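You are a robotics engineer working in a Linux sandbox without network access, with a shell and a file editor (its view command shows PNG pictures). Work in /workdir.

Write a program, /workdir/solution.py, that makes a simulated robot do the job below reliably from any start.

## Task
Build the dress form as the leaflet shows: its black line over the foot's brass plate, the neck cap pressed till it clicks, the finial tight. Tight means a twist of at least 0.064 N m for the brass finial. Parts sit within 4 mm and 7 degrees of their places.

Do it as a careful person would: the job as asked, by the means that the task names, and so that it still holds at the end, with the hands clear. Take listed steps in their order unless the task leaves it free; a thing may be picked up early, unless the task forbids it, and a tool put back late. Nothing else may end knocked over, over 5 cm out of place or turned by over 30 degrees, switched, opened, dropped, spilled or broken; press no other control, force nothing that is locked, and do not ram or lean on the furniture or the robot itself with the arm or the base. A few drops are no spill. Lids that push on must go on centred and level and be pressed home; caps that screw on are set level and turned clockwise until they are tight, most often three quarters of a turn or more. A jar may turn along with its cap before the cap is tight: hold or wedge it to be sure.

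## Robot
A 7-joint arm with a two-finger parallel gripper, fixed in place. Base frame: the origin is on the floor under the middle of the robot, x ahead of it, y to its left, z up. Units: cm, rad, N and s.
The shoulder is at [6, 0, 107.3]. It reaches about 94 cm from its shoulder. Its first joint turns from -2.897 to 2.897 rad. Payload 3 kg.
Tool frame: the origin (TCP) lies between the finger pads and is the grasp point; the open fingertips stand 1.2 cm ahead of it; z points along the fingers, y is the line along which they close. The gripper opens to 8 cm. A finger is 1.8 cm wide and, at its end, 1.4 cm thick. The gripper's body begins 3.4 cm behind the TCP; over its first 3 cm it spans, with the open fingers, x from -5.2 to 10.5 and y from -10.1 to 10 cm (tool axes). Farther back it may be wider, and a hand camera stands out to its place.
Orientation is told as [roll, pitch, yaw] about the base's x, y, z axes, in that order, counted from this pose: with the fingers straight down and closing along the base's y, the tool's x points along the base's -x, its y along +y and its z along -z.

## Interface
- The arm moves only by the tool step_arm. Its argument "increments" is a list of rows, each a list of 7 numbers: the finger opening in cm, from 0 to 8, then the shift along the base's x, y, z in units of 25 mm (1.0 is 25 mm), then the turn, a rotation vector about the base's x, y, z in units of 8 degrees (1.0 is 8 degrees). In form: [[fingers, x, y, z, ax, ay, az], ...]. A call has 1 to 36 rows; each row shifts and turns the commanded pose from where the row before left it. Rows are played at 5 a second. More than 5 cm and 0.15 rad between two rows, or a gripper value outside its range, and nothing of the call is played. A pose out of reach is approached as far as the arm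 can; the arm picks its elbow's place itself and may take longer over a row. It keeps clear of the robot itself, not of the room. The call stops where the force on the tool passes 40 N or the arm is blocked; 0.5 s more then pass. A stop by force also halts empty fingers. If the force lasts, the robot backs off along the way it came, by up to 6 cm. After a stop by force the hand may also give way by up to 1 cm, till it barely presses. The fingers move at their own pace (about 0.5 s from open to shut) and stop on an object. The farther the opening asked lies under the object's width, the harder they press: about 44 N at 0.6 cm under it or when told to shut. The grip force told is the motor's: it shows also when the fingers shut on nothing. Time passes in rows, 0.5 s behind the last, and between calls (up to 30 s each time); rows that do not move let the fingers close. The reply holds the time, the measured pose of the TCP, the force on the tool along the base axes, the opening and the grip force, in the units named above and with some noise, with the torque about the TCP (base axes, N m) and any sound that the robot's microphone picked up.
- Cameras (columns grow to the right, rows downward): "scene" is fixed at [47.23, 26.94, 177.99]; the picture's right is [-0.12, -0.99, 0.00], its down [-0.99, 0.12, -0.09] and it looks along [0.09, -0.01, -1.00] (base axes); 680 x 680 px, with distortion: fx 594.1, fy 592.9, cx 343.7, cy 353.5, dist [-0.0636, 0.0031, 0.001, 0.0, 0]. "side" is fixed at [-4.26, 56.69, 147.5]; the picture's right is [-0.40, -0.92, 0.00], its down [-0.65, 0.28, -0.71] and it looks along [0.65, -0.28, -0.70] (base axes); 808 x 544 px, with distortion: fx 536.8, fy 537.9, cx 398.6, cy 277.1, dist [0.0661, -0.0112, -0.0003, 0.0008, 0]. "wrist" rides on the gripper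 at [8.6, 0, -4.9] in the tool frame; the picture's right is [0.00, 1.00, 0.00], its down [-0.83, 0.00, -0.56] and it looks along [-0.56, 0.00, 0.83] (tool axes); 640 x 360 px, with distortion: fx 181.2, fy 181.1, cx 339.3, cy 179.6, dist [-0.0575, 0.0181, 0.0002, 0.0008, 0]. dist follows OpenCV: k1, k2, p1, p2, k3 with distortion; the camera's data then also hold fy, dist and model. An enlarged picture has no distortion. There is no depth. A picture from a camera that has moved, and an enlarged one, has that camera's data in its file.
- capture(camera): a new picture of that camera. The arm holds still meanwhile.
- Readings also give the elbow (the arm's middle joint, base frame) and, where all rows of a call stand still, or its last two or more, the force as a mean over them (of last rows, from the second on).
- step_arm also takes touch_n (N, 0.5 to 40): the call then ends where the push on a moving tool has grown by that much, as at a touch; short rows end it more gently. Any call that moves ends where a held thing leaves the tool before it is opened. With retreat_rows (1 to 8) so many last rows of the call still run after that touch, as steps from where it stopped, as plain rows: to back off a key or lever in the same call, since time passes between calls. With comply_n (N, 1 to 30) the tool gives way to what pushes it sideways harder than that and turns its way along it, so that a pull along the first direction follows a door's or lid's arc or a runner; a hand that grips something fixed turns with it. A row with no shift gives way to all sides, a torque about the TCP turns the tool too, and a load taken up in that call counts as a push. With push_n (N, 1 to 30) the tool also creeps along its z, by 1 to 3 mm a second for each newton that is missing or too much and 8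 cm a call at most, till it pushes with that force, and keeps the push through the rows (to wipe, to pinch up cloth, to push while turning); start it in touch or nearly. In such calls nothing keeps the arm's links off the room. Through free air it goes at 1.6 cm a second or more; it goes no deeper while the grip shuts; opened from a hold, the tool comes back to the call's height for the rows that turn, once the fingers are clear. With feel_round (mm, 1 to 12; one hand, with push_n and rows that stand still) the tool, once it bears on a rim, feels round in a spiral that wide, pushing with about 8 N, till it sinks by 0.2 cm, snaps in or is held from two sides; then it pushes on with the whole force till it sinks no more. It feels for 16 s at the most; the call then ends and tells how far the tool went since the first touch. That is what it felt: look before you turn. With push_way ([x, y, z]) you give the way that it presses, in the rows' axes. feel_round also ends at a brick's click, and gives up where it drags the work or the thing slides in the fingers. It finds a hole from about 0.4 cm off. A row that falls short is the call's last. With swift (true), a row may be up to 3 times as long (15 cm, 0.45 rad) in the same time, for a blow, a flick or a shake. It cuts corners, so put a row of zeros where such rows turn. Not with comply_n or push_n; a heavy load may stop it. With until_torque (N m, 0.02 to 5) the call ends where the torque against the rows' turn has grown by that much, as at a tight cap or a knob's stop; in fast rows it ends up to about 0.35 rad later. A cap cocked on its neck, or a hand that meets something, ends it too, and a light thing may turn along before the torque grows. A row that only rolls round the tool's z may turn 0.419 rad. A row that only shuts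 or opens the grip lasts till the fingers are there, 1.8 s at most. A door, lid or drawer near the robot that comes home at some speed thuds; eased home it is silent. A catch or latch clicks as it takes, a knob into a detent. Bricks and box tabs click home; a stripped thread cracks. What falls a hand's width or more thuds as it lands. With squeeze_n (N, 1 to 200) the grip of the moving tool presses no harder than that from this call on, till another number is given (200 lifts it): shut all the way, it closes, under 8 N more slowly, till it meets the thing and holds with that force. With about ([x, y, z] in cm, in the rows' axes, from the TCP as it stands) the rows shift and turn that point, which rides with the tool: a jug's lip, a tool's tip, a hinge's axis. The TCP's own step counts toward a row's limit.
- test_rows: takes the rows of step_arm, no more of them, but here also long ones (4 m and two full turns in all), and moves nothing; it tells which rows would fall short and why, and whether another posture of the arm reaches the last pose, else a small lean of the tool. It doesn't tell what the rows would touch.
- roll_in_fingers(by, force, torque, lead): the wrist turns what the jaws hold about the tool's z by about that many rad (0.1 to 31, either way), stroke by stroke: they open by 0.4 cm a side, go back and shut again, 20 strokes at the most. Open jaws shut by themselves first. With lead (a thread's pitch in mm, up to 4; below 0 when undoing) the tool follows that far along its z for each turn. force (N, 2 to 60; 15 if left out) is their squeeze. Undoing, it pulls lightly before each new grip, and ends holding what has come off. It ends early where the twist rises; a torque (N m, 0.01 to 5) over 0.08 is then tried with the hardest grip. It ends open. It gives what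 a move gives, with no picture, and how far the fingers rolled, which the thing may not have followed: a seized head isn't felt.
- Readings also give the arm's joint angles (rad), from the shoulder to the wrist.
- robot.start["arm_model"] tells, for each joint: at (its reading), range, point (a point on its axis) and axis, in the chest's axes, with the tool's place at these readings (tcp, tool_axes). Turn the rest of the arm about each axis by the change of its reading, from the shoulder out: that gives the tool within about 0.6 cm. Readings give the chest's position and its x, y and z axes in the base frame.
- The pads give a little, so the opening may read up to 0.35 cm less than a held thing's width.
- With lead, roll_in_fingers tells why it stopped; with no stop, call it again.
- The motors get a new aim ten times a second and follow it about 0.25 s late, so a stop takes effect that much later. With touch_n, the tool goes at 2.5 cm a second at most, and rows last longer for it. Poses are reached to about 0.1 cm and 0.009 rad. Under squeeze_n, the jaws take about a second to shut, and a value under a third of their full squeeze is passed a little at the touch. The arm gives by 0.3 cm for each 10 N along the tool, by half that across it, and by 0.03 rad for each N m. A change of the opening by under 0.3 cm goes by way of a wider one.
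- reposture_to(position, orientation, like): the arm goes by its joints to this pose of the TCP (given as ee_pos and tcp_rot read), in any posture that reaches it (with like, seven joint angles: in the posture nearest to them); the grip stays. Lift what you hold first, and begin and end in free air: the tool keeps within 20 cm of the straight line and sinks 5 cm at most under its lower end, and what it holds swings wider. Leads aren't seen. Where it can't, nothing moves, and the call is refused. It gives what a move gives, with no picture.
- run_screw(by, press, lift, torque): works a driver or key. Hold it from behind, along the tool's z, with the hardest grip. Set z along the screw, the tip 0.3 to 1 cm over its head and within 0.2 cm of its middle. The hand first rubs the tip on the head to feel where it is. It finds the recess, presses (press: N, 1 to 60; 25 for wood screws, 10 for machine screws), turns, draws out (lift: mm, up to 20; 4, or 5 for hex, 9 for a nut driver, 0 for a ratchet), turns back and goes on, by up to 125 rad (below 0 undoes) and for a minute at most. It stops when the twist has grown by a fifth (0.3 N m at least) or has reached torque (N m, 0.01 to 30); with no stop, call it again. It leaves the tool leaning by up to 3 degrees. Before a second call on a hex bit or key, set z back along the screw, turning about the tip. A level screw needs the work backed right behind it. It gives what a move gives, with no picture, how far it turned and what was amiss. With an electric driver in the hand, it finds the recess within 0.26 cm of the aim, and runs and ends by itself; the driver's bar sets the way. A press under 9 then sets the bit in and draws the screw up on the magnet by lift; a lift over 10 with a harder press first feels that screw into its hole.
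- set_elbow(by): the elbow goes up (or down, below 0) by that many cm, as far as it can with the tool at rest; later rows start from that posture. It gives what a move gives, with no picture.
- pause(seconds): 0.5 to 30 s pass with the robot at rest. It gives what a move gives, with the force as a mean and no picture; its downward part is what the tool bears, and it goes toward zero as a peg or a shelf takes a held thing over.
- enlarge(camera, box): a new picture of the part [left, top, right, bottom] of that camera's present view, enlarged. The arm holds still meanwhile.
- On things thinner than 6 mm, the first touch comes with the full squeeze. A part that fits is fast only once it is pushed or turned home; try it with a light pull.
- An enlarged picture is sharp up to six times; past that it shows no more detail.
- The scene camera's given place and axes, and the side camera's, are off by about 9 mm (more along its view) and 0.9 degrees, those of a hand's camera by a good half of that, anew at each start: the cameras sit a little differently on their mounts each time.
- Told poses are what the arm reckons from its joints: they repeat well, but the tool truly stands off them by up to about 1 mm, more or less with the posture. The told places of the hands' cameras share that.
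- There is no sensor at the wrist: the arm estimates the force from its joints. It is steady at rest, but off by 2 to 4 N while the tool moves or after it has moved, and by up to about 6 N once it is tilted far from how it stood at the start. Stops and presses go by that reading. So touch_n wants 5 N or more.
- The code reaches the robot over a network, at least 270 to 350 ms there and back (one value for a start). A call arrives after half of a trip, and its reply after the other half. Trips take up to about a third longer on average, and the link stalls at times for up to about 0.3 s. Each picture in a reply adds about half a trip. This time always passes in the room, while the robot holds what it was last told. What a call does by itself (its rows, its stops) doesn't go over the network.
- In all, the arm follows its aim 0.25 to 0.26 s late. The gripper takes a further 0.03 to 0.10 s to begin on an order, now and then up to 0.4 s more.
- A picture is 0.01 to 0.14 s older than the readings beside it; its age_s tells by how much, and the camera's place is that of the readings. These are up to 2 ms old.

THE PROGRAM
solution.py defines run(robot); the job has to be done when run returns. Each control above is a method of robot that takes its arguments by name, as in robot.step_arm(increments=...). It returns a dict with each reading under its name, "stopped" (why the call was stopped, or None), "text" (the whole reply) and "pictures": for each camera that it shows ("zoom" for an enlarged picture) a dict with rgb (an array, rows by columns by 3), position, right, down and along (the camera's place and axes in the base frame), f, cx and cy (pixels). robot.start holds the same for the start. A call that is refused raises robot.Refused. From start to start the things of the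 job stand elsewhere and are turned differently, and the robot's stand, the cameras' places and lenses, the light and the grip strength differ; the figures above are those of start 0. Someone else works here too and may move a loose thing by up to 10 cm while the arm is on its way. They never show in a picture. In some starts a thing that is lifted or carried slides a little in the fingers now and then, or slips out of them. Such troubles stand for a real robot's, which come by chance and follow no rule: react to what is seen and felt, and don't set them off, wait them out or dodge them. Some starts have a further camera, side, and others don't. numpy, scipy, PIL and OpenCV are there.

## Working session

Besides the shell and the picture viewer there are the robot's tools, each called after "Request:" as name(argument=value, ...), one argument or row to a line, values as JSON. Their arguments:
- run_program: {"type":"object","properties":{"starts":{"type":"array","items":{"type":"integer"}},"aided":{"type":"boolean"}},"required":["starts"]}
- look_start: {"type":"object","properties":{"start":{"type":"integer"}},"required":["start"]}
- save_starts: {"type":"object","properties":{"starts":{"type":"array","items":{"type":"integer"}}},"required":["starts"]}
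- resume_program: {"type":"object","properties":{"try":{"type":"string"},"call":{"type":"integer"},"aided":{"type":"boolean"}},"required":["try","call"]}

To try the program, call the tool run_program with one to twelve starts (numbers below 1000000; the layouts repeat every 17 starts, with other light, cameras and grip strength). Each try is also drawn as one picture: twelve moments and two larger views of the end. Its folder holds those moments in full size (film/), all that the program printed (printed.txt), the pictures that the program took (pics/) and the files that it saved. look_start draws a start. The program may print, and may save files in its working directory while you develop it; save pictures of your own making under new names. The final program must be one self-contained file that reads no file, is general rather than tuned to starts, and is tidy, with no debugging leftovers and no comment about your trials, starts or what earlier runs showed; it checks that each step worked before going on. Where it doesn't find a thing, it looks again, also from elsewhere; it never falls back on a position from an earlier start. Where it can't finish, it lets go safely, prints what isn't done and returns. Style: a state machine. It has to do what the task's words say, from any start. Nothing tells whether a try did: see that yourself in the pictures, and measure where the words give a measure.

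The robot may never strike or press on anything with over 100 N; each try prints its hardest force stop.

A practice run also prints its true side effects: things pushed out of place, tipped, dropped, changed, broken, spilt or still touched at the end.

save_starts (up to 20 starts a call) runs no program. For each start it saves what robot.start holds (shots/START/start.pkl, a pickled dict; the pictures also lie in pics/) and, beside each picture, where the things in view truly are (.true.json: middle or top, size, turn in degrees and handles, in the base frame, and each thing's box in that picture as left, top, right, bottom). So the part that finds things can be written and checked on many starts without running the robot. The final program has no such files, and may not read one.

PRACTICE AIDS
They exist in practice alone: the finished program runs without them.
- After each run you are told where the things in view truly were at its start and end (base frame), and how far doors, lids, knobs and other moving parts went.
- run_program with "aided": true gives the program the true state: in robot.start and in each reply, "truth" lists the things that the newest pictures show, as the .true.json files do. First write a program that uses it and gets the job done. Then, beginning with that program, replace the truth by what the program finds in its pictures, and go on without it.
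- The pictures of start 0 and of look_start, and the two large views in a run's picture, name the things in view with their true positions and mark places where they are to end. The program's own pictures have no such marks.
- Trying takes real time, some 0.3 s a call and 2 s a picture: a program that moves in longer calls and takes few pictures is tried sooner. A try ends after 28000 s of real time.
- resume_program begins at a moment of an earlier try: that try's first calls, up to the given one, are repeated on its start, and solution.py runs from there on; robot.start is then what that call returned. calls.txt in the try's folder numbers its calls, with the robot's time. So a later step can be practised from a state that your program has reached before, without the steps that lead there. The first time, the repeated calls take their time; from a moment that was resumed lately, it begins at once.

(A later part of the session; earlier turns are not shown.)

Request:
run_program(
  starts=[312,313,314,315,316,317,318,319,320,321,322,323],
)

```text
start 312: the program ran to its end; ended at 1277 s after 440 calls; force stops 0; side effects: none; picture: runs/029_start312/film.png
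truly, at the start (base frame, cm): dress form foot middle [58.5, 36.3, 75.2], turned 59.0 degrees; pin cushion middle [40.7, 59.7, 75.7], turned 1.0 degrees; turned post middle [43.6, 45.0, 79.6], turned -45.0 degrees; oval plate middle [34.7, 34.0, 76.2], turned 166.0 degrees; hip section middle [58.5, 5.8, 77.8], turned -36.0 degrees; waist section middle [48.5, 52.9, 78.1], turned 57.0 degrees; bust section middle [45.4, 19.8, 77.1], turned 11.0 degrees; shoulder section middle [42.2, 70.6, 77.7], turned -43.0 degrees; neck cap middle [84.8, 4.1, 75.9], turned 155.0 degrees; brass finial middle [74.8, 31.9, 76.2], turned -123.0 degrees; dress form parts board middle [74.9, 13.6, 74.4], turned -47.0 degrees
truly, at the end (base frame, cm): dress form foot middle [58.5, 36.3, 75.2], turned 59.0 degrees; pin cushion middle [58.5, 36.3, 77.3], turned 73.0 degrees; turned post middle [58.5, 36.3, 79.5], turned 59.0 degrees; oval plate middle [58.4, 36.3, 84.0], turned 59.0 degrees; hip section middle [58.2, 36.4, 86.9], turned 59.0 degrees; waist section middle [58.3, 36.4, 91.6], turned 59.0 degrees; bust section middle [58.7, 36.1, 96.0], turned 59.0 degrees; shoulder section middle [58.4, 36.3, 100.4], turned 59.0 degrees; neck cap middle [86.6, 27.4, 75.0], turned 72.0 degrees; brass finial middle [26.9, 50.7, 76.2], turned -108.0 degrees
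neck cap, carry: the arm was stopped: stopped in row 16: the held thing left the tool; the commanded pose is now the measured one
Not done: the neck cap, the finial, the black line over the brass plate
real 1549 s, clock 1277, calls 440

start 313: the program ran to its end; ended at 1095 s after 503 calls; force stops 0; side effects: none; picture: runs/029_start313/film.png
truly, at the start (base frame, cm): dress form foot middle [63.1, 30.3, 75.2], turned 158.0 degrees; pin cushion middle [37.5, 24.9, 74.9], turned 14.0 degrees; turned post middle [47.2, 41.5, 79.6], turned -45.0 degrees; oval plate middle [23.8, 49.6, 76.2], turned 28.0 degrees; hip section middle [82.7, 17.9, 78.2], turned -3.0 degrees; waist section middle [55.8, 43.7, 78.1], turned 139.0 degrees; bust section middle [79.0, 1.3, 77.9], turned -70.0 degrees; shoulder section middle [34.4, 41.3, 78.1], turned -168.0 degrees; neck cap middle [56.0, 15.3, 75.1], turned -58.0 degrees; brass finial middle [66.8, 1.8, 76.2], turned -135.0 degrees; dress form parts board middle [41.5, 47.2, 75.2], turned -45.0 degrees
truly, at the end (base frame, cm): dress form foot middle [63.1, 30.3, 75.2], turned 158.0 degrees; pin cushion middle [63.1, 30.4, 77.3], turned -174.0 degrees; turned post middle [63.1, 30.3, 79.5], turned -25.0 degrees; oval plate middle [63.1, 30.3, 84.0], turned 156.0 degrees; hip section middle [63.0, 30.2, 86.9], turned 154.0 degrees; waist section middle [63.1, 30.3, 91.6], turned 153.0 degrees; bust section middle [63.3, 30.7, 96.0], turned 155.0 degrees; shoulder section middle [63.1, 30.4, 100.4], turned 157.0 degrees; neck cap middle [63.1, 30.4, 104.2], turned -52.0 degrees; brass finial middle [63.1, 30.4, 105.8], turned -103.0 degrees
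waist section, carry: the arm was stopped: stopped in row 8: the held thing left the tool; the commanded pose is now the measured one
bust section, inspect: it is not where it was thought to be
The dress form is built.
real 1294 s, clock 1095, calls 503

start 314: the program ran to its end; ended at 996 s after 450 calls; force stops 0; side effects: none; picture: runs/029_start314/film.png
truly, at the start (base frame, cm): dress form foot middle [41.2, 40.7, 75.2], turned -36.0 degrees; pin cushion middle [27.6, 60.7, 75.7], turned -102.0 degrees; turned post middle [36.6, 59.2, 79.6], turned -45.0 degrees; oval plate middle [10.9, 63.4, 76.2], turned 174.0 degrees; hip section middle [81.8, 18.8, 78.0], turned -123.0 degrees; waist section middle [22.2, 70.0, 78.1], turned 83.0 degrees; bust section middle [61.3, 24.4, 77.9], turned 83.0 degrees; shoulder section middle [43.9, 67.5, 78.1], turned 131.0 degrees; neck cap middle [55.3, 52.5, 75.1], turned 39.0 degrees; brass finial middle [70.5, 40.0, 76.2], turned -1.0 degrees; dress form parts board middle [67.0, 25.0, 74.4], turned -36.0 degrees
truly, at the end (base frame, cm): dress form foot middle [41.2, 40.8, 75.2], turned -36.0 degrees; pin cushion middle [41.3, 40.7, 77.3], turned -91.0 degrees; turned post middle [41.2, 40.7, 79.5], turned 146.0 degrees; oval plate middle [41.2, 40.7, 84.0], turned -34.0 degrees; hip section middle [41.3, 40.9, 86.9], turned -35.0 degrees; waist section middle [41.2, 40.8, 91.6], turned -37.0 degrees; bust section middle [40.9, 40.4, 96.0], turned -38.0 degrees; shoulder section middle [41.0, 40.6, 100.4], turned -38.0 degrees; neck cap middle [41.1, 40.7, 104.2], turned -13.0 degrees; brass finial middle [41.1, 40.7, 105.8], turned -129.0 degrees
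pin cushion, grasp: it is no longer where it was measured
The dress form is built.
real 1237 s, clock 995, calls 450

start 315: the program ran to its end; ended at 945 s after 408 calls; force stops 0; side effects: none; picture: runs/029_start315/film.png
truly, at the start (base frame, cm): dress form foot middle [50.8, 26.7, 75.2], turned 55.0 degrees; pin cushion middle [53.0, 50.9, 75.7], turned -59.0 degrees; turned post middle [43.2, 45.3, 79.6], turned -47.0 degrees; oval plate middle [33.9, 51.1, 76.2], turned 121.0 degrees; hip section middle [87.2, 12.3, 78.2], turned 99.0 degrees; waist section middle [29.2, 64.7, 77.9], turned 105.0 degrees; bust section middle [65.6, 21.6, 77.9], turned -46.0 degrees; shoulder section middle [18.8, 50.2, 78.1], turned -80.0 degrees; neck cap middle [64.5, -2.0, 75.7], turned -160.0 degrees; brass finial middle [76.4, -3.2, 76.2], turned -31.0 degrees
truly, at the end (base frame, cm): dress form foot middle [50.8, 26.7, 75.2], turned 55.0 degrees; pin cushion middle [50.9, 26.6, 77.3], turned 147.0 degrees; turned post middle [50.8, 26.7, 79.5], turned 54.0 degrees; oval plate middle [50.8, 26.7, 84.0], turned 56.0 degrees; hip section middle [50.6, 26.8, 86.9], turned 54.0 degrees; waist section middle [50.7, 26.8, 91.6], turned 54.0 degrees; bust section middle [51.1, 26.5, 96.0], turned 56.0 degrees; shoulder section middle [50.9, 26.6, 100.4], turned 56.0 degrees; neck cap middle [50.8, 26.7, 104.2], turned -169.0 degrees; brass finial middle [50.8, 26.7, 105.8], turned -170.0 degrees
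The dress form is built.
real 1181 s, clock 945, calls 408

start 316: the program ran to its end; ended at 873 s after 386 calls; force stops 0; side effects: none; picture: runs/029_start316/film.png
truly, at the start (base frame, cm): dress form foot middle [50.5, 40.8, 75.2], turned -72.0 degrees; pin cushion middle [16.4, 64.5, 75.6], turned 102.0 degrees; turned post middle [33.0, 48.6, 79.6], turned -45.0 degrees; oval plate middle [39.4, 69.3, 75.4], turned 146.0 degrees; hip section middle [79.3, 17.6, 78.2], turned -51.0 degrees; waist section middle [25.1, 40.9, 78.1], turned -96.0 degrees; bust section middle [43.3, 23.8, 77.1], turned -136.0 degrees; shoulder section middle [25.4, 72.0, 78.1], turned 69.0 degrees; neck cap middle [60.8, 0.4, 75.9], turned -91.0 degrees; brass finial middle [63.2, 28.5, 76.2], turned -6.0 degrees
truly, at the end (base frame, cm): dress form foot middle [50.5, 40.8, 75.2], turned -72.0 degrees; pin cushion middle [50.5, 40.9, 77.3], turned -14.0 degrees; turned post middle [50.5, 40.8, 79.5], turned -71.0 degrees; oval plate middle [50.5, 40.8, 84.0], turned -72.0 degrees; hip section middle [50.6, 40.9, 86.9], turned -70.0 degrees; waist section middle [50.5, 40.9, 91.6], turned -72.0 degrees; bust section middle [50.0, 40.8, 96.0], turned -72.0 degrees; shoulder section middle [50.3, 40.9, 100.4], turned -71.0 degrees; neck cap middle [50.4, 40.9, 104.2], turned 138.0 degrees; brass finial middle [50.4, 40.9, 105.8], turned 41.0 degrees
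The dress form is built.
real 1093 s, clock 873, calls 386

start 317: the program ran to its end; ended at 942 s after 407 calls; force stops 0; side effects: none; picture: runs/029_start317/film.png
truly, at the start (base frame, cm): dress form foot middle [57.7, 28.1, 75.2], turned 155.0 degrees; pin cushion middle [44.5, 59.0, 75.7], turned -44.0 degrees; turned post middle [47.2, 41.5, 79.6], turned -45.0 degrees; oval plate middle [27.8, 47.6, 76.2], turned 158.0 degrees; hip section middle [74.8, 19.8, 78.2], turned 99.0 degrees; waist section middle [34.6, 62.2, 77.9], turned -110.0 degrees; bust section middle [45.9, 18.5, 77.1], turned 132.0 degrees; shoulder section middle [51.3, 49.4, 78.1], turned -21.0 degrees; neck cap middle [73.3, 8.6, 75.9], turned 23.0 degrees; brass finial middle [56.3, 8.7, 75.4], turned 31.0 degrees; dress form parts board middle [41.5, 47.2, 75.2], turned -45.0 degrees
truly, at the end (base frame, cm): dress form foot middle [57.7, 28.1, 75.2], turned 155.0 degrees; pin cushion middle [57.8, 28.0, 77.3], turned 177.0 degrees; turned post middle [57.7, 28.1, 79.5], turned 156.0 degrees; oval plate middle [57.7, 28.1, 84.0], turned -24.0 degrees; hip section middle [57.7, 27.9, 86.9], turned 154.0 degrees; waist section middle [57.8, 28.0, 91.6], turned 153.0 degrees; bust section middle [58.0, 28.4, 96.0], turned 155.0 degrees; shoulder section middle [57.9, 28.1, 100.4], turned 156.0 degrees; neck cap middle [57.8, 28.0, 104.2], turned 15.0 degrees; brass finial middle [57.8, 28.0, 105.8], turned 52.0 degrees
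The dress form is built.
real 1152 s, clock 942, calls 407

start 318: the program ran to its end; ended at 981 s after 462 calls; force stops 0; side effects: none; picture: runs/029_start318/film.png
truly, at the start (base frame, cm): dress form foot middle [58.3, 29.3, 75.2], turned -85.0 degrees; pin cushion middle [53.5, 3.8, 75.3], turned -158.0 degrees; turned post middle [43.6, 38.0, 79.6], turned -45.0 degrees; oval plate middle [24.1, 32.6, 75.9], turned 160.0 degrees; hip section middle [82.6, -1.6, 78.2], turned -18.0 degrees; waist section middle [32.0, 38.4, 78.1], turned -50.0 degrees; bust section middle [74.7, 20.3, 77.9], turned 147.0 degrees; shoulder section middle [50.7, 59.8, 77.3], turned -162.0 degrees; neck cap middle [42.2, 19.1, 75.1], turned -64.0 degrees; brass finial middle [50.4, 12.9, 75.4], turned -122.0 degrees; dress form parts board middle [73.8, 5.7, 74.4], turned -51.0 degrees
truly, at the end (base frame, cm): dress form foot middle [58.3, 29.3, 75.2], turned -85.0 degrees; pin cushion middle [58.4, 29.3, 77.3], turned -169.0 degrees; turned post middle [58.3, 29.3, 79.5], turned -87.0 degrees; oval plate middle [58.3, 29.3, 84.0], turned 93.0 degrees; hip section middle [58.5, 29.3, 86.9], turned -89.0 degrees; waist section middle [58.4, 29.4, 91.6], turned -89.0 degrees; bust section middle [58.0, 29.4, 96.0], turned -87.0 degrees; shoulder section middle [58.2, 29.4, 100.4], turned -85.0 degrees; neck cap middle [58.4, 29.4, 104.2], turned -84.0 degrees; brass finial middle [58.4, 29.4, 105.8], turned 138.0 degrees
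bust section, inspect: it is not where it was thought to be
The dress form is built.
real 1217 s, clock 981, calls 462

start 319: the program ran to its end; ended at 1014 s after 459 calls; force stops 0; side effects: none; picture: runs/029_start319/film.png
truly, at the start (base frame, cm): dress form foot middle [39.8, 22.4, 75.2], turned 173.0 degrees; pin cushion middle [22.9, 28.9, 75.4], turned -153.0 degrees; turned post middle [33.0, 41.5, 79.6], turned -45.0 degrees; oval plate middle [10.4, 51.4, 76.2], turned 53.0 degrees; hip section middle [63.0, 23.4, 78.2], turned 49.0 degrees; waist section middle [31.0, 51.1, 78.1], turned 169.0 degrees; bust section middle [47.4, 36.0, 77.1], turned 123.0 degrees; shoulder section middle [38.3, 63.8, 77.3], turned -151.0 degrees; neck cap middle [75.9, 11.1, 75.9], turned 84.0 degrees; brass finial middle [89.0, 12.3, 75.4], turned 160.0 degrees; dress form parts board middle [27.4, 47.2, 75.2], turned -45.0 degrees; dress form leaflet middle [63.5, 49.0, 87.3], turned -43.0 degrees
truly, at the end (base frame, cm): dress form foot middle [39.8, 22.4, 75.2], turned 173.0 degrees; pin cushion middle [39.8, 22.3, 77.3], turned -162.0 degrees; turned post middle [39.7, 22.4, 79.5], turned 173.0 degrees; oval plate middle [39.8, 22.4, 84.0], turned -6.0 degrees; hip section middle [39.7, 22.1, 86.9], turned 172.0 degrees; waist section middle [39.7, 22.3, 91.6], turned 172.0 degrees; bust section middle [39.8, 22.7, 96.0], turned 174.0 degrees; shoulder section middle [39.8, 22.4, 100.4], turned 173.0 degrees; neck cap middle [39.8, 22.3, 104.0], turned -118.0 degrees; brass finial middle [39.8, 22.3, 105.7], turned -27.0 degrees
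The dress form is built.
real 1215 s, clock 1014, calls 459

start 320: the program ran to its end; ended at 1009 s after 464 calls; force stops 0; side effects: none; picture: runs/029_start320/film.png
truly, at the start (base frame, cm): dress form foot middle [59.6, 41.0, 75.2], turned -112.0 degrees; pin cushion middle [34.0, 45.9, 75.7], turned -154.0 degrees; turned post middle [43.8, 52.0, 79.6], turned -39.0 degrees; oval plate middle [48.5, 33.2, 75.4], turned -34.0 degrees; hip section middle [64.2, 9.2, 78.1], turned -143.0 degrees; waist section middle [37.8, 75.1, 78.1], turned -30.0 degrees; bust section middle [69.5, 30.3, 77.9], turned 137.0 degrees; shoulder section middle [44.8, 64.4, 78.1], turned -144.0 degrees; neck cap middle [77.5, 10.4, 75.9], turned -77.0 degrees; brass finial middle [49.8, 22.5, 75.4], turned 31.0 degrees; dress form parts board middle [37.6, 57.1, 75.2], turned -39.0 degrees; dress form parts board middle [74.2, 20.9, 74.4], turned -47.0 degrees
truly, at the end (base frame, cm): dress form foot middle [59.6, 41.0, 75.2], turned -112.0 degrees; pin cushion middle [59.7, 40.9, 77.3], turned 79.0 degrees; turned post middle [59.6, 41.0, 79.5], turned 70.0 degrees; oval plate middle [59.6, 41.0, 84.0], turned -110.0 degrees; hip section middle [59.8, 41.0, 86.9], turned -112.0 degrees; waist section middle [59.7, 41.1, 91.6], turned -113.0 degrees; bust section middle [59.2, 41.3, 96.0], turned -112.0 degrees; shoulder section middle [59.4, 41.2, 100.4], turned -112.0 degrees; neck cap middle [59.6, 41.2, 104.2], turned -61.0 degrees; brass finial middle [59.6, 41.2, 105.8], turned -97.0 degrees
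oval plate, grasp: it is no longer where it was measured
oval plate, inspect: it is not where it was thought to be
neck cap, carry: the arm was stopped: stopped in row 12: the held thing left the tool; the commanded pose is now the measured one
The dress form is built.
real 1244 s, clock 1009, calls 464

start 321: the program ran to its end; ended at 1065 s after 488 calls; force stops 0; side effects: none; picture: runs/029_start321/film.png
truly, at the start (base frame, cm): dress form foot middle [45.2, 36.4, 75.2], turned -127.0 degrees; pin cushion middle [37.9, 25.6, 74.9], turned 42.0 degrees; turned post middle [36.9, 51.9, 79.6], turned -47.0 degrees; oval plate middle [16.7, 62.2, 76.2], turned 46.0 degrees; hip section middle [63.0, 2.9, 78.0], turned -114.0 degrees; waist section middle [25.5, 43.9, 78.1], turned -121.0 degrees; bust section middle [70.9, 31.5, 77.9], turned 170.0 degrees; shoulder section middle [30.9, 63.7, 78.1], turned -12.0 degrees; neck cap middle [57.1, 42.0, 75.1], turned 40.0 degrees; brass finial middle [43.0, 21.2, 75.4], turned 177.0 degrees; dress form parts board middle [68.5, 20.6, 74.4], turned -44.0 degrees
truly, at the end (base frame, cm): dress form foot middle [45.2, 36.4, 75.2], turned -127.0 degrees; pin cushion middle [45.2, 36.4, 77.3], turned -89.0 degrees; turned post middle [45.2, 36.4, 79.5], turned -127.0 degrees; oval plate middle [45.2, 36.4, 84.0], turned -126.0 degrees; hip section middle [45.4, 36.3, 86.9], turned -128.0 degrees; waist section middle [45.2, 36.3, 91.6], turned -128.0 degrees; bust section middle [44.9, 36.5, 96.0], turned -128.0 degrees; shoulder section middle [45.1, 36.3, 100.4], turned -128.0 degrees; neck cap middle [45.3, 36.3, 104.2], turned -133.0 degrees; brass finial middle [45.3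, 36.3, 105.8], turned 3.0 degrees
pin cushion, grasp: it is no longer where it was measured
pin cushion, inspect: it is not where it was thought to be
neck cap, seat: it did not go onto its seat
The dress form is built.
real 1297 s, clock 1064, calls 488

start 322: the program ran to its end; ended at 998 s after 441 calls; force stops 0; side effects: none; picture: runs/029_start322/film.png
truly, at the start (base frame, cm): dress form foot middle [58.4, 26.2, 75.2], turned 73.0 degrees; pin cushion middle [33.1, 39.3, 75.7], turned -164.0 degrees; turned post middle [47.2, 41.5, 79.6], turned -45.0 degrees; oval plate middle [54.7, 40.5, 76.2], turned 53.0 degrees; hip section middle [84.6, 7.9, 78.2], turned -132.0 degrees; waist section middle [33.6, 54.2, 78.1], turned -77.0 degrees; bust section middle [50.5, 14.5, 77.1], turned -63.0 degrees; shoulder section middle [50.0, 61.1, 77.9], turned 13.0 degrees; neck cap middle [75.4, -4.9, 75.9], turned -59.0 degrees; brass finial middle [59.1, -1.3, 75.1], turned -48.0 degrees; dress form parts board middle [41.5, 47.2, 75.2], turned -45.0 degrees
truly, at the end (base frame, cm): dress form foot middle [58.4, 26.2, 75.2], turned 73.0 degrees; pin cushion middle [58.4, 26.2, 77.3], turned 180.0 degrees; turned post middle [58.4, 26.2, 79.5], turned 73.0 degrees; oval plate middle [58.4, 26.2, 84.0], turned 73.0 degrees; hip section middle [58.2, 26.2, 86.9], turned 71.0 degrees; waist section middle [58.3, 26.2, 91.6], turned 72.0 degrees; bust section middle [58.8, 26.0, 96.0], turned 73.0 degrees; shoulder section middle [58.6, 26.1, 100.4], turned 73.0 degrees; neck cap middle [58.4, 26.2, 104.2], turned 30.0 degrees; brass finial middle [58.4, 26.2, 105.8], turned -32.0 degrees
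The dress form is built.
real 1269 s, clock 998, calls 441

start 323: the program ran to its end; ended at 1042 s after 463 calls; force stops 0; side effects: none; picture: runs/029_start323/film.png
truly, at the start (base frame, cm): dress form foot middle [60.0, 36.6, 75.2], turned 71.0 degrees; pin cushion middle [53.7, 52.5, 75.7], turned -72.0 degrees; turned post middle [47.0, 48.9, 79.6], turned -45.0 degrees; oval plate middle [39.0, 61.2, 76.2], turned -147.0 degrees; hip section middle [82.1, 8.5, 78.2], turned -114.0 degrees; waist section middle [27.3, 41.8, 77.3], turned 155.0 degrees; bust section middle [71.5, 25.2, 77.9], turned 110.0 degrees; shoulder section middle [51.1, 68.6, 77.8], turned -102.0 degrees; neck cap middle [58.0, 10.2, 75.1], turned 83.0 degrees; brass finial middle [90.9, 21.5, 76.2], turned -8.0 degrees
truly, at the end (base frame, cm): dress form foot middle [60.0, 36.6, 75.2], turned 71.0 degrees; pin cushion middle [60.1, 36.6, 77.3], turned -30.0 degrees; turned post middle [60.0, 36.6, 79.5], turned 71.0 degrees; oval plate middle [60.0, 36.6, 84.0], turned 70.0 degrees; hip section middle [59.8, 36.7, 86.9], turned 69.0 degrees; waist section middle [60.0, 36.7, 91.6], turned 69.0 degrees; bust section middle [60.4, 36.5, 96.0], turned 71.0 degrees; shoulder section middle [60.2, 36.6, 100.4], turned 72.0 degrees; neck cap middle [60.0, 36.7, 104.0], turned -175.0 degrees; brass finial middle [60.0, 36.7, 105.7], turned 109.0 degrees
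shoulder section, carry: the arm was stopped: stopped in row 19: the held thing left the tool; the commanded pose is now the measured one
The dress form is built.
real 1237 s, clock 1042, calls 463
```

```bash
cd /workdir && ls && wc -l src/*.py && cat mk.sh && tail -60 runs/029_start312/log.txt
```

```text
b1.pkl
b2.pkl
bundle.py
core.py
data.py
devlib.py
devv.py
e1.py
e2.py
e3.py
ed.py
exp1.py
exp2.py
exp3.py
exp4.py
exp5.py
exp6.py
exp7.py
mk.sh
mont.py
mshots.py
o1.txt
o2.txt
ov.py
ov2.py
ovset.py
pics
qs.py
rect.py
rep.py
runs
shapes0.py
shots
solution.py
src
src_bak1
src_bak2
src_bak3
src_bak4
start0
t0.py
t1.py
t10.py
t11.py
t12.py
t13.py
t14.py
t15.py
t16.py
t17.py
t18.py
t19.pkl
t19.py
t2.py
t20.py
t21.py
t22.py
t23.py
t24.py
t25.py
t26.py
t27.py
t28.py
t3.py
t30.py
t31.py
t32.py
t33.py
t34.py
t35.py
t36.py
t37.py
t4.py
t5.py
t6.py
t7.py
t8.py
t9.py
t_b1.py
t_b2.py
t_fit0.py
top_truth.pkl
v
viz.py
vw.py
worlds.pkl
   101 src/a_head.py
   143 src/b_solids.py
   154 src/c_parts.py
   173 src/d_fit.py
   283 src/e_find.py
   363 src/f_plan.py
   153 src/g_hand.py
   588 src/h_states.py
   120 src/z_dev.py
  2078 total
cd /workdir; cat src/[a-y]_*.py > core.py
if [ "$1" = dev ]; then cat core.py src/z_dev.py > solution.py; fi
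if [ "$1" = final ]; then cp core.py solution.py; fi
if [ "$1" = resume ]; then python - "$2" "$3" <<'EOP'
import sys,pickle,base64
st=pickle.load(open('runs/%s/dev.pkl'%sys.argv[1],'rb'))[1]; c=int(sys.argv[2])
open('solution.py','w').write(open('core.py').read()+open('src/z_dev.py').read().replace('#RESUME','_RESUME=(%d,%r)'%(c,base64.b64encode(st[c]).decode())))
EOP
fi
if [ "$1" = drops ]; then cat core.py src/z_dev.py | sed "s/^#DROPS/_DROPS=$2/" > solution.py; fi
== #383 t=914 real 1148 INSPECT neck cap  j3 0.04 dq 0.04 
   recognise neck cap 0.91 [0.91] moved [-0.    0.02 -0.03]  cpu 0.9
   recognise neck cap 0.82 [0.78 0.86] moved [ 0.01 -0.03  0.01]  cpu 1.6
== #390 t=955 real 1173 PLAN neck cap  j3 0.09 dq 0.10 
== #390 t=955 real 1175 SWEEP neck cap  j3 0.09 dq 0.10 
== #390 t=955 real 1181 MAKE_ROOM neck cap  j3 0.09 dq 0.10 
== #390 t=955 real 1194 CHOOSE neck cap  j3 0.09 dq 0.10 
== #390 t=955 real 1194 INSPECT neck cap  j3 0.09 dq 0.10 
   recognise neck cap 0.90 [0.9] moved [0.   0.01 0.01]  cpu 0.9
   recognise neck cap 0.85 [0.84 0.87] moved [ 0.   -0.02  0.  ]  cpu 1.5
== #397 t=995 real 1219 PLAN neck cap  j3 0.04 dq 0.04 
== #397 t=995 real 1221 SWEEP neck cap  j3 0.04 dq 0.04 
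== #397 t=995 real 1227 MAKE_ROOM neck cap  j3 0.04 dq 0.04 
== #397 t=995 real 1243 CHOOSE neck cap  j3 0.04 dq 0.04 
== #397 t=995 real 1243 INSPECT neck cap  j3 0.04 dq 0.04 
   recognise neck cap 0.89 [0.89] moved [0.01 0.02 0.  ]  cpu 1.0
   recognise neck cap 0.86 [0.83 0.88] moved [-0.01 -0.03  0.01]  cpu 1.6
== #404 t=1038 real 1270 PLAN neck cap  j3 0.04 dq 0.05 
== #404 t=1038 real 1272 SWEEP neck cap  j3 0.04 dq 0.05 
== #404 t=1038 real 1279 MAKE_ROOM neck cap  j3 0.04 dq 0.05 
== #404 t=1038 real 1293 CHOOSE neck cap  j3 0.04 dq 0.05 
== #404 t=1038 real 1293 INSPECT neck cap  j3 0.04 dq 0.05 
   recognise neck cap 0.91 [0.91] moved [-0.01  0.03  0.01]  cpu 1.0
   recognise neck cap 0.82 [0.79 0.85] moved [ 0.01 -0.03  0.  ]  cpu 1.5
== #411 t=1080 real 1318 PLAN neck cap  j3 0.04 dq 0.04 
== #411 t=1080 real 1321 SWEEP neck cap  j3 0.04 dq 0.04 
== #411 t=1080 real 1327 MAKE_ROOM neck cap  j3 0.04 dq 0.04 
== #411 t=1080 real 1341 CHOOSE neck cap  j3 0.04 dq 0.04 
== #411 t=1080 real 1341 INSPECT neck cap  j3 0.04 dq 0.04 
   recognise neck cap 0.89 [0.89] moved [-0.01  0.01 -0.03]  cpu 0.9
   recognise neck cap 0.86 [0.84 0.88] moved [-0.01 -0.01  0.01]  cpu 1.5
== #418 t=1121 real 1363 PLAN neck cap  j3 0.03 dq 0.03 
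== #418 t=1121 real 1365 SWEEP neck cap  j3 0.03 dq 0.03 
== #418 t=1121 real 1372 MAKE_ROOM neck cap  j3 0.03 dq 0.03 
== #418 t=1121 real 1387 CHOOSE neck cap  j3 0.03 dq 0.03 
== #418 t=1121 real 1387 INSPECT neck cap  j3 0.03 dq 0.03 
   recognise neck cap 0.90 [0.9] moved [ 0.01  0.01 -0.02]  cpu 0.9
   recognise neck cap 0.86 [0.84 0.88] moved [ 0.01 -0.01 -0.  ]  cpu 1.5
== #425 t=1164 real 1412 PLAN neck cap  j3 0.04 dq 0.04 
== #425 t=1164 real 1414 SWEEP neck cap  j3 0.04 dq 0.04 
== #425 t=1164 real 1420 MAKE_ROOM neck cap  j3 0.04 dq 0.04 
== #425 t=1164 real 1435 CHOOSE neck cap  j3 0.04 dq 0.04 
== #425 t=1164 real 1435 INSPECT neck cap  j3 0.04 dq 0.04 
   recognise neck cap 0.90 [0.9] moved [-0.02  0.02  0.01]  cpu 1.0
   recognise neck cap 0.83 [0.82 0.85] moved [ 0.02 -0.02 -0.  ]  cpu 1.5
== #432 t=1205 real 1463 PLAN neck cap  j3 0.04 dq 0.05 
== #432 t=1205 real 1465 SWEEP neck cap  j3 0.04 dq 0.05 
== #432 t=1205 real 1472 MAKE_ROOM neck cap  j3 0.04 dq 0.05 
== #432 t=1205 real 1486 CHOOSE neck cap  j3 0.04 dq 0.05 
== #432 t=1205 real 1486 INSPECT neck cap  j3 0.04 dq 0.05 
   recognise neck cap 0.90 [0.9] moved [-0.02  0.02  0.  ]  cpu 1.0
   recognise neck cap 0.81 [0.79 0.82] moved [ 0.03 -0.   -0.02]  cpu 1.5
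== #439 t=1247 real 1511 PLAN neck cap  j3 0.08 dq 0.09 
== #439 t=1247 real 1514 SWEEP neck cap  j3 0.08 dq 0.09 
== #439 t=1247 real 1519 MAKE_ROOM neck cap  j3 0.08 dq 0.09 
== #439 t=1247 real 1533 CHOOSE neck cap  j3 0.08 dq 0.09 
== #439 t=1247 real 1533 INSPECT neck cap  j3 0.08 dq 0.09 
== #439 t=1247 real 1533 GIVE_UP neck cap  j3 0.08 dq 0.09 
PRINT Not done: the neck cap, the finial, the black line over the brass plate
== #439 t=1247 real 1533 FINISH neck cap  j3 0.08 dq 0.09 
```

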